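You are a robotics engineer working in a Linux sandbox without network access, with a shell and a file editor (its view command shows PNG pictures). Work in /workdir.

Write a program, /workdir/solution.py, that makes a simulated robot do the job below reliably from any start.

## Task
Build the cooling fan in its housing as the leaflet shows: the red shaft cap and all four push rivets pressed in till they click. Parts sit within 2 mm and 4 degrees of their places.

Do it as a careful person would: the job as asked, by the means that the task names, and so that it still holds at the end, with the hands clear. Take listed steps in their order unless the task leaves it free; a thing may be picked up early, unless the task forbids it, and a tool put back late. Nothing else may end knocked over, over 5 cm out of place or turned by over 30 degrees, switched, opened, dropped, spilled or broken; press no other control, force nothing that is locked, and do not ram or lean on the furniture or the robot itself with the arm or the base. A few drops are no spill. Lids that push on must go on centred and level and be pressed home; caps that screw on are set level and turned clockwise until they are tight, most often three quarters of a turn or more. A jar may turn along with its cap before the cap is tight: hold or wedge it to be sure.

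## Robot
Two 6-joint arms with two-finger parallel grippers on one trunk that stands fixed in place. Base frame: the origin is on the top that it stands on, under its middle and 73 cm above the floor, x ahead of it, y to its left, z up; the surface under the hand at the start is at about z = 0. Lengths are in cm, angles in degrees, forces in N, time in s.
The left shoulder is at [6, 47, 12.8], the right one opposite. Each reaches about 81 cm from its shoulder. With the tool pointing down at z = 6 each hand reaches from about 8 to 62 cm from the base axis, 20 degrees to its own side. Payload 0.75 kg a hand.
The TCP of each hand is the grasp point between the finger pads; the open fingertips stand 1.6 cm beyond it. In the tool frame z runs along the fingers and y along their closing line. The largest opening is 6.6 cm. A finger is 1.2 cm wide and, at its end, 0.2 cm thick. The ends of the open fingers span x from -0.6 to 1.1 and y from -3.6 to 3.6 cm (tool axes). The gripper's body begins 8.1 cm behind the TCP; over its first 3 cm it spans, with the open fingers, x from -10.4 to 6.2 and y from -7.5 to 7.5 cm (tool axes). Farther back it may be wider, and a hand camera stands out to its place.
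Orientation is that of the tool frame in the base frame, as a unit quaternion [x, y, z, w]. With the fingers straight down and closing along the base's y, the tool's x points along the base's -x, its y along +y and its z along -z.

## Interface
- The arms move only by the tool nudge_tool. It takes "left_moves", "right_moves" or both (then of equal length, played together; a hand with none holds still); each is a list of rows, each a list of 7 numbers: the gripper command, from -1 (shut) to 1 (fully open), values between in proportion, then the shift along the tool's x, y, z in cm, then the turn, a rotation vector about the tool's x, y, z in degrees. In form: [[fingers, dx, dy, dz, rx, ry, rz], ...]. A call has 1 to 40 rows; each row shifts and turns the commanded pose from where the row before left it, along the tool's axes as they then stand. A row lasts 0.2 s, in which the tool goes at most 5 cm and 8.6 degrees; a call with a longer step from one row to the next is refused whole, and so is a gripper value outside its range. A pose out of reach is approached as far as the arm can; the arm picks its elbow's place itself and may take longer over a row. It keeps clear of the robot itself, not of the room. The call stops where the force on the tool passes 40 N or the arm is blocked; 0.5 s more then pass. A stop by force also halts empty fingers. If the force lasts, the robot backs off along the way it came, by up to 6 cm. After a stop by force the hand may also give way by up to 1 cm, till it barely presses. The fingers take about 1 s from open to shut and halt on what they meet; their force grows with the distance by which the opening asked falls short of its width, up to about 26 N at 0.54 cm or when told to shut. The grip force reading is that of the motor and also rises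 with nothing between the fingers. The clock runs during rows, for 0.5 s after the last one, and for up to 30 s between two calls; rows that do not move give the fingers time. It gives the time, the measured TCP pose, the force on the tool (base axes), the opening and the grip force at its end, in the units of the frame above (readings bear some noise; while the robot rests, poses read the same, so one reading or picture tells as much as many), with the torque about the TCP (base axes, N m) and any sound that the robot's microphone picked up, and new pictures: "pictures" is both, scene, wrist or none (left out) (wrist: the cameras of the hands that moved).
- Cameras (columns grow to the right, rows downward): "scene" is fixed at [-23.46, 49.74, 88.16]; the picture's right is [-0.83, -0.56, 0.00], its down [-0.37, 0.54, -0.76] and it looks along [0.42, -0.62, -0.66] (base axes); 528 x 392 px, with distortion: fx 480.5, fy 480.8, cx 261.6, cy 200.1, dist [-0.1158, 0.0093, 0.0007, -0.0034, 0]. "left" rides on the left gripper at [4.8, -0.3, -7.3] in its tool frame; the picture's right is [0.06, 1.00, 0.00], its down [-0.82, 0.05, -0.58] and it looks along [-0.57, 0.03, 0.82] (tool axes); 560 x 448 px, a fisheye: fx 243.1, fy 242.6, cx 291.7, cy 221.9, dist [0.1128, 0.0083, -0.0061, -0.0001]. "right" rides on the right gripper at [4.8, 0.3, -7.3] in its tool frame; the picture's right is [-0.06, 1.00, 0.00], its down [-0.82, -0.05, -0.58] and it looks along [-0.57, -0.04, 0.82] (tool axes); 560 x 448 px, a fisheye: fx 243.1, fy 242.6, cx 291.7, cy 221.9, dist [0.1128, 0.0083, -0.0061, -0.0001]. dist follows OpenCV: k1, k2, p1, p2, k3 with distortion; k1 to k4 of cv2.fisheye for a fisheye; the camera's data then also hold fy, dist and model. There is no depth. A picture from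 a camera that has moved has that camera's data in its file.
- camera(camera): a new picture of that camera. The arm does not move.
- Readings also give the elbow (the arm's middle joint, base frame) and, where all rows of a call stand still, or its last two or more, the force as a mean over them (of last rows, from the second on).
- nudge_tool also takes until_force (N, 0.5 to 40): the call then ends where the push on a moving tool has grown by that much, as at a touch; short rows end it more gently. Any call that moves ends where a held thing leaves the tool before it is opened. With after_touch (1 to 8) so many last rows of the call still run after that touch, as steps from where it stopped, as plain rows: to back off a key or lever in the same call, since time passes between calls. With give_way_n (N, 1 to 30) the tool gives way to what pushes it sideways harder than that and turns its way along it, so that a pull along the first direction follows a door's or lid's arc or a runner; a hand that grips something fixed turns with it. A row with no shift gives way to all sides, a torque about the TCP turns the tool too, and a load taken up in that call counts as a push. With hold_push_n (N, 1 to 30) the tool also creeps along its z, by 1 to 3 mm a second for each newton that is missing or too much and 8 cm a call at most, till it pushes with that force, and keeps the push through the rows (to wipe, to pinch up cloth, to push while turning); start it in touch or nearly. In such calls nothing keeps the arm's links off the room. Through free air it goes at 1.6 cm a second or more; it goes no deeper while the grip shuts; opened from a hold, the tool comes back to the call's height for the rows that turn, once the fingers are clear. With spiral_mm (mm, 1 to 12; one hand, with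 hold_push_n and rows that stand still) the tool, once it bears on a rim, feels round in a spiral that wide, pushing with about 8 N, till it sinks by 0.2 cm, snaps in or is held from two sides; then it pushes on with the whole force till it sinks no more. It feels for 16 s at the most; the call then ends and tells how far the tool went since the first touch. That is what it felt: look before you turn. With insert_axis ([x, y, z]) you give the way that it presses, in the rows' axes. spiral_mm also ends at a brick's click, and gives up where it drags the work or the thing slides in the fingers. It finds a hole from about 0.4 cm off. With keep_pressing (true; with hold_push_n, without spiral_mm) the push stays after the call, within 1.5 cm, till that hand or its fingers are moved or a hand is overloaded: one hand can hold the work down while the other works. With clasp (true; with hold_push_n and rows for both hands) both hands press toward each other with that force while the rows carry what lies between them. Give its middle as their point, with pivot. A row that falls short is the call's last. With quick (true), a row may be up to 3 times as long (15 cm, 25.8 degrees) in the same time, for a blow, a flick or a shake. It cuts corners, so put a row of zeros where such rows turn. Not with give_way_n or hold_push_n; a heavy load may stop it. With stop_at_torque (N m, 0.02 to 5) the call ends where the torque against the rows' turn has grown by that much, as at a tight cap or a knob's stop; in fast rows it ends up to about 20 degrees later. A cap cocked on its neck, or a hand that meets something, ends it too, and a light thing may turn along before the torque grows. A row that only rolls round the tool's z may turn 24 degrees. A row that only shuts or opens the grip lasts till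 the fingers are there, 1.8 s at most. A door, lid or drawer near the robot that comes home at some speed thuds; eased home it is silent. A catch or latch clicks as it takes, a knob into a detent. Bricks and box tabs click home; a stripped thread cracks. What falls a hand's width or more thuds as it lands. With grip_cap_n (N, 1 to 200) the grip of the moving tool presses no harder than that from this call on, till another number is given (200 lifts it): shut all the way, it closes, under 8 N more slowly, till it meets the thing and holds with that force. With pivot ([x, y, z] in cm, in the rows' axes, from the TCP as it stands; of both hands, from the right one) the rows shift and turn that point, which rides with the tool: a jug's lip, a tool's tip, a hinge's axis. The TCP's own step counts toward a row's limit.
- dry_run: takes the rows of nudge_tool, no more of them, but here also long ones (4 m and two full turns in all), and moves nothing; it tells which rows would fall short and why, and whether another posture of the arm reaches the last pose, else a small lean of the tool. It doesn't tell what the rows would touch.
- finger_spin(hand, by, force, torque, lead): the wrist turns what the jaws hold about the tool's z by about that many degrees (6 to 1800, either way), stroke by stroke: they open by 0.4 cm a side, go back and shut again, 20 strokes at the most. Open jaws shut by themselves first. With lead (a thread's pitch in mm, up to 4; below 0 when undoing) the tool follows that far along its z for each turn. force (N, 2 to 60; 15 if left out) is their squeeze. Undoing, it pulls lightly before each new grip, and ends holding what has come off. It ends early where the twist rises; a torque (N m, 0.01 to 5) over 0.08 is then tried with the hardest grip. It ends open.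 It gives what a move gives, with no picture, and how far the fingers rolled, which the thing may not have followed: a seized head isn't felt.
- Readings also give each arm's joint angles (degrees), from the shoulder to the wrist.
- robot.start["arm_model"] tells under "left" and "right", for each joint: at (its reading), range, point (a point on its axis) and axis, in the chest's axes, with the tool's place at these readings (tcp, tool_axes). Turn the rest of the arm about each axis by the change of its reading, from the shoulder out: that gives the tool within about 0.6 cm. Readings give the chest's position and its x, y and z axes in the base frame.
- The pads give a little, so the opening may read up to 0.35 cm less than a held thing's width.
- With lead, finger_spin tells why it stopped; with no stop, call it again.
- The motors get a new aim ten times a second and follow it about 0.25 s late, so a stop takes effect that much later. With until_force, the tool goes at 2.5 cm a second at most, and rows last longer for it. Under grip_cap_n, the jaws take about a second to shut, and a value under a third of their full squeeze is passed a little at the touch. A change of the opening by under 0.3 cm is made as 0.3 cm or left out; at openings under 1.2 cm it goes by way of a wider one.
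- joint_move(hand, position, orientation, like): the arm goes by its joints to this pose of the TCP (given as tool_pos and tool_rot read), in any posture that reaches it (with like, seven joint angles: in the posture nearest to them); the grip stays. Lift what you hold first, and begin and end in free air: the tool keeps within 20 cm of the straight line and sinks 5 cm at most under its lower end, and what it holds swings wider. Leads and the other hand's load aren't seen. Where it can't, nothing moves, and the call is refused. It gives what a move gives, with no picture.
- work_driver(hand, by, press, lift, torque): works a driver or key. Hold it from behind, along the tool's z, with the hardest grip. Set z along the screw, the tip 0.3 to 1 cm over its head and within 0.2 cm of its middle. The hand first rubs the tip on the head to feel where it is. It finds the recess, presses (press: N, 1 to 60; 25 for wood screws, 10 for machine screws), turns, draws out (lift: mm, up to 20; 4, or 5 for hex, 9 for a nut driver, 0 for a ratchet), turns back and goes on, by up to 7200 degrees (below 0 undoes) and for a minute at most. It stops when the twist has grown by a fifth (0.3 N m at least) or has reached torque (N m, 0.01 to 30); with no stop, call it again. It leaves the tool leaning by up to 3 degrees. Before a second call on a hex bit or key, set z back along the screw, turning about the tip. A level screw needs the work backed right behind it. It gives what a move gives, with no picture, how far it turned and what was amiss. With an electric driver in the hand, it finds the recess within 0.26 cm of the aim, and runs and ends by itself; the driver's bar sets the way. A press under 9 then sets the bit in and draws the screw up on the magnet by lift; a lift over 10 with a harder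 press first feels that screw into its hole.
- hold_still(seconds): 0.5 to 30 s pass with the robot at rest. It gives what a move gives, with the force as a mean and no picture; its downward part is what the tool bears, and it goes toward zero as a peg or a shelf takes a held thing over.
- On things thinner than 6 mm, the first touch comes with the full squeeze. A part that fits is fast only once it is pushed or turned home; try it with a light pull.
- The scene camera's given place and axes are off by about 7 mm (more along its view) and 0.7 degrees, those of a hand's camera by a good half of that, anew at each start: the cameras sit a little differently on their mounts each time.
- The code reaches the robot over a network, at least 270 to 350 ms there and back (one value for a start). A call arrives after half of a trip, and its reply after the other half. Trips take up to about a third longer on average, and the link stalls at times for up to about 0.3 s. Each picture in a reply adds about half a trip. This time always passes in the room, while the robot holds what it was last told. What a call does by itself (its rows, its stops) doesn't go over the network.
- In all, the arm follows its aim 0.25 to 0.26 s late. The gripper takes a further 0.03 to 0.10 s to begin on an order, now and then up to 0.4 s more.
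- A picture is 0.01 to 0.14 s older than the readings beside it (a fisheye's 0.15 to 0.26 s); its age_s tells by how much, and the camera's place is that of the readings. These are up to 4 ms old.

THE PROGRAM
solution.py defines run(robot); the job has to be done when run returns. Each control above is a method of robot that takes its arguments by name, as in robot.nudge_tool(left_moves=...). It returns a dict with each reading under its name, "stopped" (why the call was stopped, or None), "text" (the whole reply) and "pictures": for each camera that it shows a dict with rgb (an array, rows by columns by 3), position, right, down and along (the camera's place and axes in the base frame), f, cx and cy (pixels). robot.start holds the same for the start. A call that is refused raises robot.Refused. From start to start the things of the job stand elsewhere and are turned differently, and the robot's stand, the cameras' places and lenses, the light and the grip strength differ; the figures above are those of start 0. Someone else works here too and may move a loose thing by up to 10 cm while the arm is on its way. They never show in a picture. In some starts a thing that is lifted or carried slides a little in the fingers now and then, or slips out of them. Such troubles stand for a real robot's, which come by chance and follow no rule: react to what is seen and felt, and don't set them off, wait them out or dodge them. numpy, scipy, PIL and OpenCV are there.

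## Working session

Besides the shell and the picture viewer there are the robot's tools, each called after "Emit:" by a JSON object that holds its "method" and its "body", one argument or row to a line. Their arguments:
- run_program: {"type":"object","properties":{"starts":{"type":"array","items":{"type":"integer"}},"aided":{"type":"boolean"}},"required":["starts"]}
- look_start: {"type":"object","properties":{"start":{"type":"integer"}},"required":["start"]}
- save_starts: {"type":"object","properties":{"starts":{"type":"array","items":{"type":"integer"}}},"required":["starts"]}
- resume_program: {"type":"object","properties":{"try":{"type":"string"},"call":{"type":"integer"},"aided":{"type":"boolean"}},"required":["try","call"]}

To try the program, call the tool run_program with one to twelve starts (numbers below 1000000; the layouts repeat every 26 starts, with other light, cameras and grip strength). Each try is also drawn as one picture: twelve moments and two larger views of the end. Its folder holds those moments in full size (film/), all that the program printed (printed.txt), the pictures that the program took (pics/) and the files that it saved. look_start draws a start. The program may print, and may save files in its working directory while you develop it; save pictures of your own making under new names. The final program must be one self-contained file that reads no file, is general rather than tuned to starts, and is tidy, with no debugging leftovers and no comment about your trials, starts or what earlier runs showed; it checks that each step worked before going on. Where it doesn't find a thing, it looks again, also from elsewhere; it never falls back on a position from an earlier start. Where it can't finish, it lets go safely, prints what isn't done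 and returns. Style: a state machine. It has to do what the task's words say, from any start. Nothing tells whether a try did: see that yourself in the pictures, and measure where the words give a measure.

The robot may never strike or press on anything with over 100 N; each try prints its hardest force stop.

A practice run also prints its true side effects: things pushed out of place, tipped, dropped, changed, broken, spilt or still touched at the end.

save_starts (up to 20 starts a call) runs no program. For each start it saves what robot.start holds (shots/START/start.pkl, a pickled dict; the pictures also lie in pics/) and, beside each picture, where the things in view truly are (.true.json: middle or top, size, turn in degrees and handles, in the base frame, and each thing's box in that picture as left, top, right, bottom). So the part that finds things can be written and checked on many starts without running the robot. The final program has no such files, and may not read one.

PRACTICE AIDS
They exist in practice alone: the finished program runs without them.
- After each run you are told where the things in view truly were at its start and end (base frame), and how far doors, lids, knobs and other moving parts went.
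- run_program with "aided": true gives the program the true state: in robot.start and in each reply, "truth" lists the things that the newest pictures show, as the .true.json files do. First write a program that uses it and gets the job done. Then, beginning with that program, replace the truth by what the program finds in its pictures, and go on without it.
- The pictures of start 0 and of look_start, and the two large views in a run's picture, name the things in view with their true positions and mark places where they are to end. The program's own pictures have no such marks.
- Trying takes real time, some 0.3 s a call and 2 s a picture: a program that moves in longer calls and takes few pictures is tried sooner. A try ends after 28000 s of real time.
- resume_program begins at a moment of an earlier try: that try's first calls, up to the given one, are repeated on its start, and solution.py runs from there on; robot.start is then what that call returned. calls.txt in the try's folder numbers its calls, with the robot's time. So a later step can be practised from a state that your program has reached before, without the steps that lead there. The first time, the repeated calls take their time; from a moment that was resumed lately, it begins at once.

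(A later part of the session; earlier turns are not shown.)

```bash
cd /workdir && cat src/75_parts.py
```

```text
# ---------------------------------------------------------------------------
# The loose parts: how each is recognised, held and fitted
# ---------------------------------------------------------------------------

ANY_WIDTH = (0.25, 2.4)
LEANS = range(-30, 51, 10)


@dataclass(frozen=True, eq=False)
class Grip:
    tool: np.ndarray                    # the tool's pose
    opening: float
    widths: tuple                       # between which the fingers read when they hold the part
    cost: float = 0.0
    fits: bool = True                   # whether the part can be put into the fan in this grip
    lie: Optional[np.ndarray] = None    # the pose in which it lays the part down, if that is not its rest

    def at(self, frame):
        return replace(self, tool=frame @ self.tool)


@dataclass(frozen=True, eq=False)
class Part:
    name: str
    edges: Callable                     # its edge model
    body: tuple                         # (x, y, radius, low, high) of the cylinders that stand for it
    middle: float                       # the height on its axis by which it is tracked
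    tilts: tuple                        # in which it can lie on the table; the first is its rest
    spins: Sequence                     # turns about its axis that look different
    spot: tuple                         # the plan's feature that sets it off, its radius and that of its surround
    mark: Mark
    grips: Sequence                     # for the part at rest over the origin
    held_edges: Callable                # what is seen of it in the hand
    play: tuple                         # how far it may lie from where it is expected in the hand
    seated_edges: Callable              # what is seen of it in the fan
    seat: float                         # the height of its underside in the finished fan
    seat_turns: Sequence                # the turns in which it fits there
    lifts: tuple                        # heights over the seat at which it is lined up
    steps: tuple                        # heights over the seat by which it is let down
    slack: float                        # the height over the seat under which it has gone in
    release: float                      # the opening that lets go of it in the fan
    seating: tuple                      # how far aside, how high and how tilted it may look when it is in its seat
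    small: bool = False                 # the small parts tumble when they fall, and click when they are home

    @cached_property
    def cylinders(self):
        return [np.vstack([ring(radius, z, 24, 0, centre=(x, y))[:, POINT] for z in ends])
                for x, y, radius, *ends in self.body]

    @cached_property
    def outline(self):
        return np.vstack(self.cylinders)

    @cached_property
    def rest(self):
        return self.lying(self.tilts[0])

    def lying(self, tilt):
        """Its pose on the plane z = 0, with its middle over the origin and its top tilted toward -x."""
        tilted = turn(Y * -tilt) @ shift(z=-self.middle)
        return shift(z=-carry(tilted, self.outline)[:, 2].min()) @ tilted

    def poses(self, tilt):
        """The ways in which it can lie like that, turned about the vertical and about its own axis."""
        directions = range(0, 360, 15 if self.small else 45) if 0 < tilt < 180 else (0,)
        lie = self.lying(tilt)
        return [turn(Z * direction) @ lie @ turn(Z * spin) for direction, spin in product(directions, self.spins)]


def round_grips(height, opening, width):
    """Grips across an upright round part; the steeply leaning ones only serve to fetch it from beside the robot."""
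    return [Grip(tool_at([0, 0, height + max(abs(lean) - 24, 0) / 150], yaw, lean), opening,
                 (width - 0.35, width + 0.35), (lean / 20) ** 2, fits=abs(lean) <= 24)
            for yaw, lean in product(range(0, 360, 15), (0, 8, 16, 24, 32, 40, 48, -8, -16, -24, -32))]


def tip_depth(height, opening, lean, roll=0):
    """How far the fingertips can go beyond a point at this height without touching the ground."""
    low = TIP_HALF_WIDTH * np.sin(np.radians(abs(lean))) + opening / 2 * np.sin(np.radians(abs(roll)))
    return (height - 0.12 - low) / np.cos(np.radians(lean))


def rivet_grips():
    """Grips that fetch a rivet out of a narrow place: across its head or its flange, or from end to end."""
    kinds = [(0, 0, 2.2, (-15, 0, 15), 0.0), (0, 0, 2.5, (-30, 30), 0.6), (0, 0, 2.5, (-45, 45), 1.0),
             (0.5, 0, 2.2, (-15, 0, 15), 0.4), *((0.59, y, 2.9, (90,), 1.2 + abs(y)) for y in (0, 0.2, -0.2))]
    grips = []
    for x, y, opening, yaws, cost in kinds:
        for yaw, back, lean, roll in product(yaws, (0, 180), LEANS, (0, 7, 14, -7, -14)):
            depth = tip_depth(FLANGE_RADIUS, opening, lean, roll)
            if depth > (0.28 if yaw == 90 else 0.2):
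                tool = tool_at([x, y, FLANGE_RADIUS], yaw + back, lean, roll) @ shift(z=depth)
                grips.append(Grip(tool, opening, ANY_WIDTH, cost + (lean / 25) ** 2 + (roll / 12) ** 2, fits=False))
    return grips


def righting_grips(part, tilt):
    """Grips on a small part that has tumbled; by leaning the other way the hand lays it nearer to its rest."""
    lying = part.lying(tilt)
    middle = carry(lying, Z * part.middle)
    lays = np.array([tool_at([0, 0, 0], 0, lean) for lean in LEANS])
    left_over = max(abs(tilt - part.tilts[0]) - 90, 0)      # a quarter turn is the most that one grip can do
    grips = []
    for yaw, lean, roll, aside in product(range(0, 360, 15), LEANS, (0, 10, -10), (0, 0.3, -0.3)):
        tool = tool_at(middle, yaw, lean, roll) @ shift(aside)
        across = carry(inverse(tool) @ lying, part.outline)[:, 1]
        opening = 0.3 * round((np.ptp(across) + 1) / 0.3)
        depth = min(tip_depth(carry(tool, TIP)[2], opening, lean, roll), 0.35)
        if depth < -0.05:
            continue
        tool = tool @ shift(0, (across.min() + across.max()) / 2, depth)
        held = inverse(tool) @ lying
        short = np.abs(np.degrees(np.arccos(np.clip((lays @ held)[:, 2, 2], -1, 1))) - part.tilts[0]) - left_over
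        costs = 2.5 * (1 - np.exp(-(short / 35) ** 2)) + (np.array(LEANS) / 70) ** 2
        lay = lays[costs.argmin()]
        laid = lay @ held
        lowest = min(carry(laid, part.outline)[:, 2].min(), -0.12 - TIP_HALF_WIDTH * abs(lay[2, 0]))
        askew = min(held[1, 2] ** 2, 1 - held[1, 2] ** 2)
        shallow = 6 * max(0.2 - depth, 0)
        cost = costs.min() + 9 * askew + shallow + (lean / 70) ** 2 + (roll / 12) ** 2 + 2 * abs(aside)
        grips.append(Grip(tool, opening, ANY_WIDTH, cost, False, placed(0, 0, -lowest, -heading(-laid[:3, 2])) @ laid))
    return grips


LEANING_GRIP = Grip(tool_at([0.07, 0, 0.58], 0, 54), 2.2, (1.0, 1.45))     # from behind a rivet's head
HOLES = [(HOLE_OFFSET * x, HOLE_OFFSET * y) for x, y in product((1, -1), repeat=2)]

ROTOR = Part(
    name="rotor", edges=rotor_edges, body=((0, 0, ROTOR_RADIUS, 0, BLADE_TOP), (0, 0, HUB_RADIUS, 0, HUB_TOP)),
    middle=HUB_TOP, tilts=(0,), spins=range(-25, 26, 5), spot=("darkness", 4.5, 6.5),
    mark=Mark(HUB_RADIUS, 0, GREY, 0.15, 6),
    grips=round_grips(1.8, 5.6, 4.08), held_edges=rotor_edges, play=(0.3, 0.1, 0.3, 2, 4, 4),
    seated_edges=hub_edges, seat=ROTOR_SEAT, seat_turns=range(0, 360, 15),
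    lifts=(4.1, 3.6), steps=(3.1, 2.7, 2.2, 1.0, 0.4, 0.0, -0.25), slack=0.45, release=5.2,
    seating=(0.4, 0.3, 3))
CAP = Part(
    name="shaft cap", edges=cap_edges, body=((0, 0, CAP_RADIUS, 0, CAP_TOP),),
    middle=CAP_TOP / 2, tilts=(0, 90, 180), spins=(0,), spot=("redness", 0.7, 1.5),
    mark=Mark(CAP_RADIUS, -1, RED, 0.42, 1.8, 0.15),
    grips=round_grips(0.35, 2.6, 1.5), held_edges=cap_edges, play=(0.2, 0.1, 0.1, 0.5, 1.5, 0.1),
    seated_edges=cap_edges, seat=CAP_SEAT, seat_turns=range(0, 360, 15),
    lifts=(1.5, 1.05), steps=(0.7, 0.35, 0.1), slack=0.45, release=2.6,
    seating=(0.4, 0.75, 20), small=True)
GUARD = Part(
    name="finger guard", edges=guard_edges,
    body=((0, 0, GUARD_RADIUS, 0, GUARD_TOP), (0, 0, KNOB_RADIUS, 0, KNOB_TOP),
          *((x, y, 1.0, 0, EAR_TOP) for x, y in HOLES)),
    middle=KNOB_TOP, tilts=(0,), spins=range(-44, 45, 4), spot=("blueness", 5.0, 7.5),
    mark=Mark(KNOB_RADIUS, -1, BLUE, 0.15, 6),
    grips=round_grips(1.95, 5.0, 3.16), held_edges=guard_edges, play=(0.3, 0.1, 0.3, 2, 4, 4),
    seated_edges=guard_edges, seat=GUARD_SEAT, seat_turns=range(0, 360, 90),
    lifts=(1.8, 1.3), steps=(0.9, 0.6, 0.3, 0.0, -0.3), slack=0.19, release=4.4,
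    seating=(0.2, 0.12, 1.2))
RIVET = Part(
    name="push rivet", edges=rivet_edges,
    body=((0, 0, FLANGE_RADIUS, 0, HEAD_TOP), (0, 0, SHANK_RADIUS, -SHANK_LENGTH, 0)),
    middle=HEAD_TOP / 2, tilts=(90, 180), spins=(0,), spot=("gleam", 0.5, 1.3),
    mark=Mark(HEAD_RADIUS, -1, CREAM, 0.33, 2.1, 0.45),
    grips=rivet_grips(), held_edges=head_edges, play=(0.3, 0.2, 0.01, 0.01, 0.01, 0.01),
    seated_edges=head_edges, seat=RIVET_SEAT, seat_turns=range(0, 360, 4),
    lifts=(1.9, 1.5), steps=(1.1, 0.8, 0.5, 0.2, -0.1), slack=0.85, release=1.9,
    seating=(0.4, 1.15, 20), small=True)
STEPS = [ROTOR, CAP, GUARD] + [RIVET] * len(HOLES)


class Thing:
    """A loose part: flat on the table or, after a fall, in any pose."""

    def __init__(self, part, where, share=1.0):
        self.part = part
        self.share = share
        self.put(where)

    def put(self, where, settle=False):
        """Note its pose; with settle, the pose on the table that it will fall into from there."""
        part, middle = self.part, carry(where, Z * self.part.middle)
        tilt = angle_between(where[:3, 2], Z)
        stable = min(part.tilts, key=lambda other: abs(other - tilt))
        height = middle[2] - carry(part.lying(stable), Z * part.middle)[2]
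        self.flat = settle or (height < 0.4 and abs(tilt - stable) < (15 if part.small else 3))
        self.tilt = stable if self.flat else tilt
        lie = part.lying(self.tilt)
        ground = np.clip(height, -0.12, 0.12) if self.flat else middle[2] - carry(lie, Z * part.middle)[2]
        self.place = placed(*middle[:2], ground, heading(-where[:3, 2] if 0 < self.tilt < 180 else where[:3, 0]))
        self.pose = self.place @ lie if self.flat or part.small else where

    def solids(self):
        found = []
        for cylinder in self.part.cylinders:
            points = carry(inverse(self.place) @ self.pose, cylinder)
            low, high = points.min(0), points.max(0)
            half = (high - low)[:2] / 2
            rounding = half.min() * max(abs(self.pose[2, 2]), 0.3)
            found.append(Solid(self.place @ shift(*low[:2] + half), *half, high[2], rounding))
        return found

    def grips(self):
        if self.part.small and abs(self.tilt - self.part.tilts[0]) > 15:
            return [grip.at(self.place) for grip in righting_grips(self.part, self.tilt)]
        frame = self.pose @ inverse(self.part.rest)
        return [grip.at(frame) for grip in self.part.grips]

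    def sight(self, view):
        """Its fit in a view from near by."""
        if not self.flat:
            return search([view], self.part.edges, [self.pose], 16, (1, 1, 0.1, 3, 3, 3))
        rough = locate(self.part, [view], self.place, 16)
        fine = locate(self.part, [view], Thing(self.part, rough.pose).place, 5)
        return best_fit([rough, fine])


def locate(part, views, place, window):
    """The best fit of a part that lies flat on the table near a place."""
    reaches = (4, 3, 2, 2) if window > 5 else (3, 2, 2)
    return best_fit(search(views, part.edges, [place @ lie for lie in part.poses(tilt)], window,
                           (1, 1, 0.12, 0.7, 0.7, 12), reaches) for tilt in part.tilts)


def hunt(part, views, centre, screens, supports):
    """Fits of the parts of one kind that lie near a centre in any pose, the best first."""
    poses = [pose(lie[:3, :3]) @ shift(z=-part.middle)
             for tilt in (range(0, 181, 20) if part.small else (0, 12, 24, 38)) for lie in part.poses(tilt)]
    fits = []
    for point in [*sweep(views, part.mark, centre, screens, supports)[:8], np.r_[centre, 0.6]]:
        clear = [view for view in best_views(views, point, len(views)) if in_sight(view, point, screens)][:6]
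        if len(clear) < 2:
            continue
        middle = point
        for window in (10, 4):
            fit = search(clear, part.edges, [shift(*middle) @ guess for guess in poses], window,
                         (0.5, 0.5, 0.5, 15, 15, 15), (6, 4, 3, 2, 2))
            middle = carry(fit.pose, Z * part.middle)
        propped = any(solid.distance(carry(fit.pose, part.outline)).min() < 0.4 for solid in supports)
        if middle[2] < part.middle + 1 or not propped:
            flat = best_fit(locate(part, clear, placed(*near[:2]), 8) for near in (point, middle))
            fit = fit if propped and fit.share > flat.share + 0.12 else flat
        if all(solid.distance(carry(fit.pose, Z * part.middle)) > 0.25 for solid in screens):
            fits.append(fit)
    fits.sort(key=lambda fit: -fit.share)
    return [fit for rank, fit in enumerate(fits) if all(apart(fit.pose, better.pose) > 0.8 for better in fits[:rank])]
```

```bash
cd /workdir && cat dev/trace.py dev/recorder.py dev/summ.py dev/ev.py; ls runs | tail -20
```

```text
def _trace():
    G = globals(); ctx = {}
    def where(): return len(ctx['r'].log) - 1
    def f2(f): return '%d %.2f' % (f.matched, f.share)
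    def wrap(owner, name, after, before=None):
        f = owner[name] if isinstance(owner, dict) else getattr(owner, name)
        def g(*a, **k):
            pre = before(*a, **k) if before else None
            out = f(*a, **k); after(out, pre, *a, **k); return out
        if isinstance(owner, dict): owner[name] = g
        else: setattr(owner, name, g)
    seen = []
    def truth():
        for t in ctx['r'].truth or []:
            key = (t['name'], *t['centre'], t['yaw'], t['tilt'])
            if t['name'] == 'fan housing': ctx['fan'] = placed(*t['centre'][:2], 0, t['yaw'])
            if not any(o[0] == key[0] and np.linalg.norm(np.subtract(o[1:4], key[1:4])) < .25 and abs(wrapped(o[4] - key[4])) < 3 and abs(o[5] - key[5]) < 2 for o in seen):
                seen.append(key)
                if t['name'].split()[-1] in ('housing', 'rotor', 'guard', 'cap', 'rivet') or where() > 80: say('   T', *key, t['foot_top_z'])
    def to_cal():
        j = ctx['j']; d = wrapped(heading(j.fan[:3, 0]) - heading(ctx['fan'][:3, 0]), 90)
        return shift(*j.fan[:3, 3]) @ turn(Z * d) @ shift(*-ctx['fan'][:3, 3])
    for st in State:
        if st is State.DONE: continue
        def mk(st, f):
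            def g(s):
                ctx['j'] = s; ctx['st'] = st; say(where(), st.name, s.part.name if s.part else '', 't=%.0f' % s.hand.reply['t'])
                if 'inject' in G: inject(s, st)
                try: return f(s)
                except Trouble as e: say('  !! TROUBLE', where(), str(e)[:70], '| width', s.hand.width, '|', [l[:40] for l in sound(s.hand)]); raise
                except ValueError: say('  !! TROUBLE Error', traceback.format_exc()); raise
                finally: truth()
            return g
        setattr(Job, st.name.lower(), mk(st, getattr(Job, st.name.lower())))
    def hunted(fits, t0, part, views, centre, solids, supports):
        j = ctx['j']; say('  hunt', where(), 'lead', centre - j.fan[:2, 3], 'cpu %.0f' % (time.process_time() - t0))
        for f in fits[:4]:
            if f.share > .4: say('    fit', f2(f), carry(f.pose, Z * part.middle) - j.fan[:3, 3], 'tilt %.0f' % angle_between(f.pose[:3, 2], Z), 'fitted' * j.is_fitted_rivet(f.pose))
        true = {}
        for _, _, o in ctx['r'].log[-22:]:
            for t in o.get('truth') or []:
                if t['name'].endswith(part.name) and 'fan' in ctx: true[tuple(t['centre'])] = (carry(to_cal(), t['centre']) - j.fan[:3, 3], t['tilt'])
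        say('    true', *['%s %d' % t for t in true.values() if np.linalg.norm(t[0][:2] + j.fan[:2, 3] - centre) < 16 or part is not RIVET])
        n = len([f for f in os.listdir('.') if f.startswith('hunt')])
        pickle.dump(dict(part=part.name, calls=where(), centre=centre, fan=j.fan, true=list(true.values()), solids=[vars(s) for s in solids], supports=[vars(s) for s in supports], cal=(j.calibration.given_mount, j.calibration.mount, j.calibration.offsets), n=len(views)), open('hunt%02d.pkl' % n, 'wb'))
    wrap(G, 'hunt', hunted, lambda *a: time.process_time())
    def sound(h): return [l for l in h.reply['text'].split('\n') if not l.startswith(('left', 'right', 'chest', 't:'))]
    wrap(Job, 'travel', lambda i, p, s, tools, costs, *a: ctx['st'].name in ('SURVEY', 'CALIBRATE', 'REVISIT', 'SEEK') or say('  go', where(), s.hand.joints.round(), 'cost %.2f/%.2f' % (costs[i], np.min(costs)), 'miss', difference(s.hand.tool, tools[i])[:3]))
    wrap(Hand, 'can_follow', lambda ok, p, h, path: ok or say('  dry_run:', ctx['r'].log[-1][2]['text'][:200]))
    wrap(Calibration, 'learn_fingers', lambda ok, p, c, v: say('  fingers', ok, difference(c.mount, c.given_mount)))
    wrap(Calibration, '_solve', lambda o, p, c, h: (o[1] > 4 or len(c.sightings) == 9) and say('  solve', len(c.sightings), '%.1f' % o[1], c.offsets, o[0][:2, 3]))
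    wrap(Job, 'find_fan', lambda o, p, s, v: say('  fan', o, o and (s.fan[:2, 3], round(heading(s.fan[:3, 0])))))
    wrap(Job, 'find_loose', lambda o, p, s, part, *a: say('  found', part.name, ['%.1f %.1f %d/%d %.2f' % (*t.place[:2, 3], heading(t.place[:3, 0]), t.tilt, t.share) for t in o]))
    wrap(Job, 'map', lambda o, p, s: say('  boards', ['%.1f %.1f' % (*b.where[:2, 3],) for b in s.boards], 'boxes', ['%.1f %.1f %.1f %.1f' % (*inverse(b.to_local)[:2, 3], *b.core) for b in s.boxes]))
    def srch(f, p, views, model, guesses, *a):
        if ctx['st'].name in ('CHECK',) or (ctx['st'].name == 'CALIBRATE' and f.share < .8):
            say('  search', where(), model.__name__, f2(f), 'at', f.pose[:3, 3], 'd', difference(f.pose, guesses[len(guesses) // 2]))
    wrap(G, 'search', srch)
    wrap(Thing, 'sight', lambda f, p, t, v: say('  search', where(), t.part.edges.__name__, f2(f), 'at', f.pose[:3, 3], 'tilt %.0f' % angle_between(f.pose[:3, 2], Z), 'd', difference(f.pose, t.pose)[:3], 'flat' * int(t.flat)))
    def fp(f, *a, **k): ctx.setdefault('fits', []).append(f)
    wrap(G, 'fit_pose', fp)
    wrap(Job, 'fit_fan', lambda f, p, s, v, m: say('  fit_fan', where(), f2(f), difference(f.pose, s.fan)))
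    wrap(Job, 'fit_held', lambda o, p, s, v: say('  held', where(), [f2(max(ctx['fits'][-2 if s.part.small else -4:], key=lambda f: f.matched))], difference(s.held, p), 'w', s.hand.width), lambda s, v: s.held.copy())
    wrap(Hand, 'settle', lambda o, n, h, target, point=TIP, **k: say('  settled', where() - n, carry(h.tool, point) - carry(target, point), difference(h.tool, target)[3:]), lambda *a, **k: where())
    def gl(o, p, h, target, pace=1.0, free=True):
        j = ctx['j']
        if ctx['st'].name == 'GRASP' and j.held is None and abs(h.support) > 4: say('  down', where(), carry(h.tool, TIP) - carry(target, TIP), h.reply['right_ft_force'])
        if not free and j.held is not None: say('  lower', where(), '%.2f' % (carry(target, j.nose) - carry(j.goal, j.nose))[2], carry(h.tool, j.nose) - carry(j.goal, j.nose), h.reply['right_ft_force'], *sound(h))
    wrap(Hand, 'glide', gl)
    def br(o, p, h, start, force, point):
        j = ctx['j']; say('  bear', force, carry(h.tool, point) - (carry(j.goal, point) if j.held is not None else 0), h.reply['right_ft_force'], *sound(h))
    wrap(Hand, 'bear', br)
    wrap(Job, 'freeing_slide', lambda o, p, s, g, c: say('  slide', o, 'cost %.1f' % c))
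    wrap(Hand, 'grip', lambda o, p, h, op: (op == 0 and say('  grip', where(), h.width, h.reply['right_grasp_force'])) or (ctx['st'].name == 'RELEASE' and say('  opened', where(), carry(h.tool, TIP) - carry(p, TIP), difference(h.tool, p)[3:], h.reply['right_ft_force'], *sound(h))), lambda h, op: h.tool)
    wrap(Hand, '_note', lambda o, p, h, r: r.get('heard') and say('  HEARD', where(), ctx['st'].name, r['heard']))
    def body(r):
        ctx['r'] = r; t = time.process_time(); Job(r).run(); say('END', where(), 'cpu %.0f' % (time.process_time() - t))
    return recorded(body)
run = _trace()


# ---- development only ----
import pickle, time, traceback, sys, os
np.set_printoptions(precision=2, suppress=True, linewidth=200)
_OUT = []
def say(*a):
    with open('out.txt', 'a') as f:
        print(*a, file=f)
class Recorder:
    def __init__(s, robot):
        s._r = robot; s.Refused = robot.Refused; s.start = robot.start; s.log = [('start', None, s._slim(robot.start))]; s.truth = {}
        s._note(robot.start)
    def _note(s, o):
        if o.get('truth'): s.truth = o['truth']
    def _slim(s, o):
        o = dict(o); o['pictures'] = {k: {a: b for a, b in p.items() if a != 'rgb'} for k, p in o.get('pictures', {}).items()}
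        return o
    def __getattr__(s, name):
        f = getattr(s._r, name)
        def call(**k):
            try: o = f(**k)
            except s.Refused as e:
                s.log.append((name, k, {'refused': str(e)})); say('REFUSED', name, e); raise
            s.log.append((name, k, s._slim(o))); s._note(o)
            return o
        return call
    def save(s):
        pickle.dump(s.log, open('log.pkl', 'wb'))
def recorded(body):
    def run(robot):
        r = Recorder(robot)
        try: body(r)
        except Exception:
            say(traceback.format_exc()); print('EXCEPTION', traceback.format_exc()[-300:])
        finally: r.save()
    return run
"""short summary of runs:  summ.py 016"""
import sys,glob,re,collections,numpy as np
for d in sorted(glob.glob(f'/workdir/runs/{sys.argv[1]}_start*'),key=lambda d:int(d.split('start')[-1])):
    L=open(d+'/out.txt').read().split('\n'); st=collections.Counter(l.split()[1] for l in L if re.match(r'\d+ [A-Z]',l)); cur=''; m=collections.defaultdict(list); snaps=[]
    for l in L:
        if re.match(r'\d+ [A-Z]',l): cur=l.split()[1]
        w=l.split()
        if l.startswith('  search') and cur in('APPROACH','CHECK'): m[cur[0].lower()+'_'+w[2][:3]].append(float(w[4]))
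        if l.startswith('  fit_fan') and cur=='ALIGN': m['fan'].append(float(w[3])); m['fanN'].append(int(w[2]))
        if l.startswith('  held'): m['held'].append(max(map(float,re.findall(r" ([\d.]+)'",l))))
        if l.startswith('  bear') and 'snap' in l: snaps.append(w[1])
    extra={k:st[k] for k,n in dict(SURVEY=1,CALIBRATE=1,SEEK=0,ALIGN=7,PUSH_HOME=0,RECOVER=0,LEARN_FINGERS=1).items() if st[k]!=n}
    print(d.split('/')[-1],L[-2][:20],open(d+'/printed.txt').read().strip().split('\n')[-1][:50],extra,'snap',','.join(snaps),' '.join('%s %.2f'%(k,min(v)) for k,v in sorted(m.items())))
    print('     heard',' '.join(l.split(None,2)[2].replace('PRESS snap','s').replace(' ',':') for l in L if l.startswith('  HEARD')))
    for l in L:
        if 'injected' not in l and 'TROUBLE' in l or 'dry_run' in l or 'Error' in l or 'REFUSED' in l: print('    ',l[:230])
"""events round troubles: ev.py run [from] [to]"""
import sys,re
lo,hi=int(sys.argv[2]) if len(sys.argv)>2 else 0,int(sys.argv[3]) if len(sys.argv)>3 else 10**6
n=0; pat=sys.argv[4] if len(sys.argv)>4 else 'TROUBLE|hunt|    fit|    true|  grip|APPROACH.*xx|search.*tilt|  down'
for l in open(f'/workdir/runs/{sys.argv[1]}/out.txt'):
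    m=re.match(r'(\d+) [A-Z]',l)
    if m: n=int(m.group(1))
    if lo<=n<=hi and re.search(pat,l): print(re.sub(r'\s+',' ',l.replace('[ ','['))[:150])
022_start59
022_start60
022_start62
022_start64
022_start68
022_start69
022_start72
022_start73
023_start36
023_start6
023_start69
023_start73
024_start6
024_start73
024_start85
024_start88
024_start90
024_start93
024_start94
024_start96
```

```bash
cd /workdir && python dev/ev.py 024_start96 335 400 '.' | head -90; grep -h "opened" runs/024_*/out.txt | sed 's/  */ /g' | cut -c1-120 | head -64
```

```text
339 CHOOSE push rivet t=648 
339 APPROACH push rivet t=648 
 go 342 [51. 11. 111. -2. 57. 93.] cost 0.20/0.20 miss [0.22 -0.05 -0.08] 
 search 343 rivet_edges 63 0.91 at [28.86 -17.82 0.69] tilt 90 d [0. -0.23 0.07] flat 
343 APPROACH push rivet t=654 
 go 346 [ 25. 26. 110. 50. 77. -142.] cost 0.00/0.00 miss [-0.01 -0.01 -0.14] 
346 GRASP push rivet t=666 
 settled 1 [0.01 -0.01 -0.01] [0.19 -0.08 0.14] 
 settled 3 [0.02 -0.03 -0.1 ] [-0.14 0.02 0.02] 
 grip 353 1.19 27.8 
 T push rivet 28.8 -18.0 3.7 -134.0 90 [2.9, 4.5] 
354 CARRY push rivet t=676 
 go 356 [66. 31. 78. -38. 82. -72.] cost 0.37/0.37 miss [0.11 -0.11 0.46] 
 T push rivet 36.9 -10.2 7.7 154.0 6 [6.6, 8.9] 
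356 ALIGN push rivet t=683 
 held 357 ['9 0.38'] [0. 0. 0. 0. 0. 0.] w 1.19 
 fit_fan 357 60 0.68 [-0.11 0.03 -0.06 -0.12 -0.06 -0.17] 
 !! TROUBLE 357 the push rivet is not seen in the fingers | width 1.19 | [] 
357 RECOVER push rivet t=684 
 grip 358 1.19 28.3 
 T push rivet 36.9 -10.4 9.8 153.0 6 [8.6, 10.9] 
360 SET_DOWN push rivet t=688 
 go 362 [ 28. 21. 118. 62. 65. -137.] cost 0.69/0.69 miss [0.24 0. 0.21] 
 lower 363 0.40 [0.25 0.15 0.43] [1.6, 0.3, 2.1] 
 lower 364 0.10 [0.22 0.11 0.41] [0.8, -0.5, 5.2] 
 lower 365 -0.10 [0.23 0.11 0.37] [1.6, -1.5, 7.6] 
 T push rivet 29.1 -14.6 0.7 -152.0 90 [-0.1, 1.4] 
367 CHOOSE push rivet t=702 
367 APPROACH push rivet t=702 
 go 370 [54. 16. 104. -1. 61. -54.] cost 0.31/0.31 miss [0.21 -0.02 0.19] 
 search 371 rivet_edges 48 0.86 at [28.96 -14.33 0.8 ] tilt 90 d [-0.04 0.17 0.03] flat 
371 APPROACH push rivet t=710 
 go 373 [ 29. 21. 118. 63. 64. -137.] cost 0.00/0.00 miss [-0.03 -0.08 -0.03] 
373 GRASP push rivet t=715 
 settled 2 [0.09 0.03 0.05] [0.17 -0.1 -0.64] 
 down 379 [0.11 0.04 0.04] [-0.7, -0.4, -4.2] 
 settled 3 [0.11 0.06 0.14] [0.16 -0.35 -0.03] 
 grip 381 1.19 28.5 
 T push rivet 29.3 -14.4 3.7 -161.0 89 [2.8, 4.5] 
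382 CARRY push rivet t=727 
 go 384 [66. 33. 75. -36. 84. -71.] cost 0.49/0.49 miss [0.03 -0.11 0.15] 
 T push rivet 36.6 -10.0 7.5 157.0 5 [6.4, 8.7] 
384 ALIGN push rivet t=733 
 held 385 ['23 0.96'] [0.21 0.01 0.15 0. -0. 0. ] w 1.19 
 fit_fan 385 63 0.70 [-0.12 0.03 -0.1 -0.05 -0.01 -0.15] 
 settled 1 [0.04 -0.02 0.04] [0.12 -0.05 -0.01] 
 held 387 ['24 1.00'] [-0. 0.01 -0. 0. -0. 0. ] w 1.19 
 fit_fan 387 46 0.68 [0.02 0.04 -0.1 -0.04 0.03 -0.02] 
 settled 1 [-0.02 -0.03 0.02] [0.04 0.04 -0.05] 
 T push rivet 36.3 -9.6 5.4 157.0 5 [4.2, 6.5] 
388 INSERT push rivet t=738 
 lower 389 1.10 [0.02 -0.01 1.18] [1.2, 1.2, 2.8] 
 lower 390 0.80 [-0.02 -0.07 0.86] [0.1, 1.4, 2.3] 
 lower 391 0.50 [-0.05 -0.13 0.44] [-3.2, -8.1, 0.6] 
 lower 392 0.20 [0.06 0.03 0.25] [-0.1, -0.9, 2.6] 
 lower 393 -0.10 [0.12 0.03 0.21] [0.8, 2.4, 4.9] 
 T push rivet 36.3 -9.6 4.1 155.0 3 [3.0, 5.2] 
393 PRESS push rivet t=745 
 bear 3 [0.07 0.02 0.2 ] [2.6, 2.5, 9.7] 
 bear 6 [0.02 0.05 0.18] [5.3, 5.3, 10.9] 
 HEARD 396 PRESS snap 
 bear 9 [-0.11 0.08 0.06] [5.5, 0.6, 15.2] heard: snap 
 T push rivet 36.2 -9.7 4.0 153.0 1 [2.9, 5.0] 
396 RELEASE push rivet t=750 
 opened 397 [-0.18 -0.05 -0.19] [0.33 0.81 -0.65] [5.5, 0.2, 14.9] 
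 T fan housing 30.3 -4.8 2.1 -88.0 0 [0.0, 4.2] 
 T fan rotor 30.4 -4.8 2.2 -70.0 0 [1.0, 3.4] 
 T finger guard 30.3 -4.8 4.9 -88.0 0 [3.5, 6.2] 
 T shaft cap 30.3 -4.8 4.0 0.0 0 [3.5, 4.6] 
 T push rivet 24.9 0.3 4.0 -52.0 0 [2.9, 5.0] 
 T push rivet 35.8 -9.9 4.0 152.0 0 [2.9, 5.0] 
 T push rivet 35.4 0.6 4.0 -127.0 0 [2.9, 5.0] 
398 CHECK push rivet t=754 
 fit_fan 399 69 0.60 [-0.37 0.09 -0.07 -0.12 -0.05 -1.79] 
 search 399 head_edges 18 0.86 at [35.51 -9.32 4.16] d [0.03 0. 0.16 -0.01 0.01 0. ] 
399 CHOOSE push rivet t=755 
399 APPROACH push rivet t=755 
 go 402 [74. 38. 67. 8. 73. -84.] cost 0.75/0.75 miss [-0.06 -0.21 -0.01] 
 search 403 rivet_edges 41 0.73 at [17.26 4.96 0.83] tilt 90 d [-0.35 0.03 0.17] flat 
 opened 106 [-0.01 0. -0.32] [ 0.05 -0.1 -0.09] [0.3, 0.4, 3.2]
 opened 137 [-0.13 -0.14 -0.28] [-0.44 0.44 -0.1 ] [0.2, -0.3, 0.7]
 opened 170 [-0.05 -0.02 -0.24] [0.11 0.03 0.01] [0.8, 0.2, 0.9]
 opened 227 [-0.01 0.15 -0.04] [0.72 0.16 0.34] [5.5, 7.5, 14.0]
 opened 282 [ 0.18 -0.1 -0.04] [-0.32 -0.27 0.06] [-3.7, 1.9, 14.8]
 opened 344 [-0.25 -0. -0.39] [-0.03 0.6 -0.37] [0.7, -0.2, 8.7]
 opened 404 [-0.07 -0.32 -0.24] [-0.74 -0.03 0.5 ] [-2.2, 1.9, 10.9]
 opened 99 [-0. 0. 0.01] [0. 0. 0.] [0.8, -0.2, 0.4]
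 opened 139 [ 0.01 0. -0. ] [0. 0. 0.] [-1.0, -1.3, -1.2]
 opened 172 [-0.02 0.03 -0.1 ] [-0.04 0.34 -0.12] [-0.8, -0.6, 1.3]
 opened 228 [-0.27 0.08 -0.12] [ 0.06 0.39 -0.07] [3.3, 2.2, 15.2]
 opened 281 [-0.11 0.15 0.06] [0.16 0. 0.31] [0.4, 2.2, 0.8]
 opened 348 [ 0.2 -0.82 -0.68] [-1.78 -0.34 0.73] [0.0, 0.4, 10.6]
 opened 403 [0. 0. 0.] [0. 0. 0.] [0.8, 2.2, 0.2]
 opened 130 [ 0.03 -0. -0.32] [-0.14 0.08 -0.01] [0.5, 0.0, 3.1]
 opened 167 [ 0.08 -0.37 -0.35] [-0.93 0.05 0.11] [-3.7, -1.4, 6.4]
 opened 207 [ 0.03 0.01 -0.21] [-0.11 0.02 -0.01] [1.3, 0.5, 1.7]
 opened 278 [-0.29 0.14 -0. ] [-0.12 0.16 0.27] [3.8, 4.4, 16.9]
 opened 334 [-0.18 0.01 -0.15] [ 0.28 0.39 -0.26] [2.7, 0.4, 15.1]
 opened 390 [ 0.04 -0.24 -0.12] [-0.51 0.16 -0.18] [0.8, 3.6, 14.6]
 opened 452 [ 0.13 -0.16 -0.08] [-0.43 -0.23 0.24] [-2.9, 2.2, 14.8]
 opened 105 [-0.02 -0.08 -0.27] [-0.36 0.06 0.12] [-2.0, -2.3, 2.0]
 opened 143 [-0.07 -0.34 -0.33] [-0.92 0.45 0. ] [-1.0, -3.1, 7.8]
 opened 173 [ 0.03 -0.01 -0.2 ] [-0.21 0.09 0.11] [1.8, 1.2, 1.8]
 opened 230 [ 0.2 -0.1 -0.14] [-0.21 -0.51 -0.21] [0.5, 1.8, 14.2]
 opened 282 [ 0.2 -0.19 -0.23] [-0.51 -0.48 0.1 ] [0.6, 6.1, 16.4]
 opened 345 [ 0.08 0.22 -0.1 ] [ 0.53 -0.05 0.29] [2.8, -1.1, 10.7]
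 opened 379 [-0.38 -0.08 -0.51] [-0.08 0.98 -0.58] [1.2, 0.0, 11.0]
 opened 99 [ 0.04 0.02 -0.01] [ 0.06 -0.22 0. ] [1.7, 1.7, 0.1]
 opened 137 [ 0.04 -0.19 -0.09] [-0.55 -0.16 0.08] [-0.3, 1.4, 9.5]
 opened 194 [-0.05 0.04 -0.15] [-0.08 0.14 -0.14] [0.8, -0.3, 2.4]
 opened 234 [ 0.2 -0.21 -0. ] [0.02 0.16 0.05] [2.0, 5.4, 14.2]
 opened 290 [-0.16 -0.04 -0.2 ] [ 0.4 0.49 -0.52] [2.5, -1.0, 11.7]
 opened 347 [ 0.1 -0.05 -0.24] [-0.28 -0.64 0.03] [1.0, 3.0, 14.1]
 opened 408 [-0.1 0.14 -0.05] [ 0.23 0.21 -0.17] [1.6, -0.9, 12.9]
 opened 102 [ 0.06 0.09 -0.08] [ 0.24 -0.1 -0.01] [3.8, 4.9, 0.8]
 opened 137 [-0.03 -0.27 -0.16] [-0.76 0.24 0.1 ] [-7.1, -5.4, 7.5]
 opened 175 [ 0.07 0.11 -0.02] [ 0.32 -0.34 -0.01] [3.0, 4.6, 0.2]
 opened 244 [ 0.09 -0.25 -0.15] [-0.36 0.04 -0.16] [0.3, 2.2, 17.2]
 opened 306 [0.03 0.07 0. ] [ 0.35 -0.14 -0.02] [1.5, 2.1, -0.2]
 opened 459 [ 0.09 -0.11 -0.04] [ 0.13 0.45 -0.65] [2.5, -2.3, 29.5]
 opened 545 [ 0.34 -0.29 -0.22] [-0.68 -0.63 -0.06] [-3.7, 1.5, 18.0]
 opened 630 [-0.03 0.01 -0.03] [ 0.16 0.09 -0.08] [-0.8, -0.6, 0.3]
 opened 101 [-0.02 -0. -0.29] [ 0.06 -0.09 0.05] [0.3, 0.3, 1.7]
 opened 144 [ 0.06 -0.28 -0.22] [-0.76 -0.1 0.11] [-0.4, 1.4, 6.3]
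 opened 186 [-0. 0.1 -0.18] [ 0.36 -0.01 0.18] [1.4, 1.2, 1.3]
 opened 349 [ 0.21 -0.19 -0.02] [-0.03 0.32 -0.19] [0.7, 1.8, 12.3]
 opened 438 [-0.38 0.01 -0.09] [-0.07 0.72 -0.34] [5.0, 0.4, 18.7]
 opened 481 [ 0.05 -0.26 -0.06] [-0.14 0.27 -0.88] [2.3, 0.7, 17.4]
 opened 581 [-0.08 0.11 -0.02] [ 0.3 0.19 -0.02] [2.0, -2.3, 12.1]
 opened 141 [ 0.04 -0.04 -0.05] [ 0. -0. -0.] [-0.7, 0.3, 1.7]
 opened 173 [-0.22 -0.04 -0.26] [-0.28 0.63 0.16] [-0.9, -1.2, 7.0]
 opened 207 [-0.03 0.02 -0.27] [-0.1 0. 0.12] [1.0, 1.2, 2.0]
 opened 262 [-0.28 0.14 -0.04] [-0.09 0.12 0.54] [2.3, 3.6, 13.1]
 opened 318 [ 0.12 -0.14 -0.27] [-0.58 -0.46 0.23] [-1.2, -0.3, 12.8]
 opened 397 [-0.18 -0.05 -0.19] [ 0.33 0.81 -0.65] [5.5, 0.2, 14.9]
 opened 478 [ 0.35 -0.64 -0.32] [-0.87 -1.46 1.06] [-0.3, 3.6, 27.7]
```

```bash
cd /workdir && cat /tmp/v.py; python /tmp/v.py 024_start96 357 385; python dev/ev.py 024_start96 455 520 '.' | head -70
```

```text
exec(open('/workdir/dev/lib.py').read())
run=sys.argv[1]; L=full_log(run); ims=[]
box=[int(v) for v in os.environ.get('BOX','140,60,440,300').split(',')]; sc=float(os.environ.get('SC',2))
for n in map(int,sys.argv[2:]):
    im=L[n][2]['pictures']['right']['rgb'][box[1]:box[3],box[0]:box[2],::-1]
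    im=cv2.resize((255*(im/255.)**.7).astype(np.uint8),None,fx=sc,fy=sc,interpolation=cv2.INTER_CUBIC); cv2.putText(im,str(n),(3,14),0,.5,(0,255,255),1); ims.append(im)
sheet(ims,min(3,len(ims)),'/workdir/pics/a.png')
456 ALIGN push rivet t=844 
 held 457 ['24 1.00'] [0.1 0.03 0.07 0. -0. 0. ] w 1.16 
 fit_fan 457 120 0.79 [0.04 -0.03 -0.05 0.09 -0. 0.14] 
 settled 5 [0.04 -0.04 -0.04] [-0.22 0.02 -0.27] 
 held 463 ['22 0.92'] [-0. -0.01 -0. 0. -0. 0. ] w 1.16 
 fit_fan 463 120 0.77 [-0.02 -0.02 -0.08 0.17 -0.03 -0.04] 
 settled 4 [0.04 -0.04 -0.02] [-0.32 -0.08 -0.16] 
 T push rivet 25.3 -10.3 5.3 -23.0 1 [4.3, 6.4] 
467 INSERT push rivet t=858 
 lower 468 1.10 [0.06 -0.08 1.09] [-0.3, -0.5, 2.3] 
 lower 469 0.80 [0.05 -0.06 0.82] [1.6, 1.3, 1.9] 
 lower 470 0.50 [0.01 0.01 0.59] [-1.1, -0.8, 1.1] 
 lower 471 0.20 [-0. 0.02 0.25] [-0.5, -0.6, 3.1] 
 lower 472 -0.10 [-0. 0.09 0.25] [1.6, -0.5, 7.8] 
 T push rivet 25.2 -10.2 4.1 -23.0 0 [3.0, 5.1] 
472 PRESS push rivet t=864 
 bear 3 [0.04 0.07 0.14] [0.5, 1.1, 11.0] 
 bear 6 [0.05 0.01 0.13] [0.2, 3.4, 14.1] 
 bear 9 [0.06 -0.01 0.12] [-3.2, 4.0, 20.2] 
 bear 12 [0.07 -0.07 0.05] [-4.4, 5.0, 21.5] 
 bear 15 [0.08 -0.07 0.05] [-1.5, 7.0, 29.7] 
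477 RELEASE push rivet t=873 
 opened 478 [0.35 -0.64 -0.32] [-0.87 -1.46 1.06] [-0.3, 3.6, 27.7] 
 T push rivet 25.2 -10.3 4.1 -67.0 0 [3.0, 5.1] 
479 CHECK push rivet t=877 
 fit_fan 480 123 0.72 [-0.09 -0.05 -0.03 0.13 -0.01 0.58] 
 search 480 head_edges 16 0.70 at [24.98 -9.97 4.12] d [-0. 0.06 0.11 -0.03 0.01 0. ] 
480 PUSH_HOME push rivet t=878 
 grip 481 0.0 21.7 
 go 483 [62. 15. 96. -1. 70. 59.] cost 0.12/0.12 miss [0.06 -0.12 -0.09] 
 settled 6 [0.02 0.05 0.06] [0.4 -0.14 -0.1 ] 
 bear 3 [24.98 -9.98 5.07] [1.3, 1.4, 10.1] 
 bear 6 [24.97 -10. 5.07] [0.4, 1.2, 13.2] 
 bear 9 [24.97 -10.04 5.06] [0.2, -0.3, 11.9] 
 HEARD 497 PUSH_HOME snap 
 bear 12 [24.94 -10.04 4.98] [1.7, 2.5, 15.5] heard: snap 
499 CHECK push rivet t=907 
 fit_fan 500 70 0.56 [0.01 0.04 -0. 0.11 0.05 -0. ] 
 search 500 head_edges 20 0.83 at [25. -9.95 4.22] d [0. 0.04 0.19 -0.04 0.11 0. ] 
500 CHOOSE t=908 
500 FINISH t=908 
 go 502 [10. 5. 83. -2. 93. -3.] cost 0.00/0.00 miss [0.09 0.01 -0.24] 
END 502 cpu 61 
```

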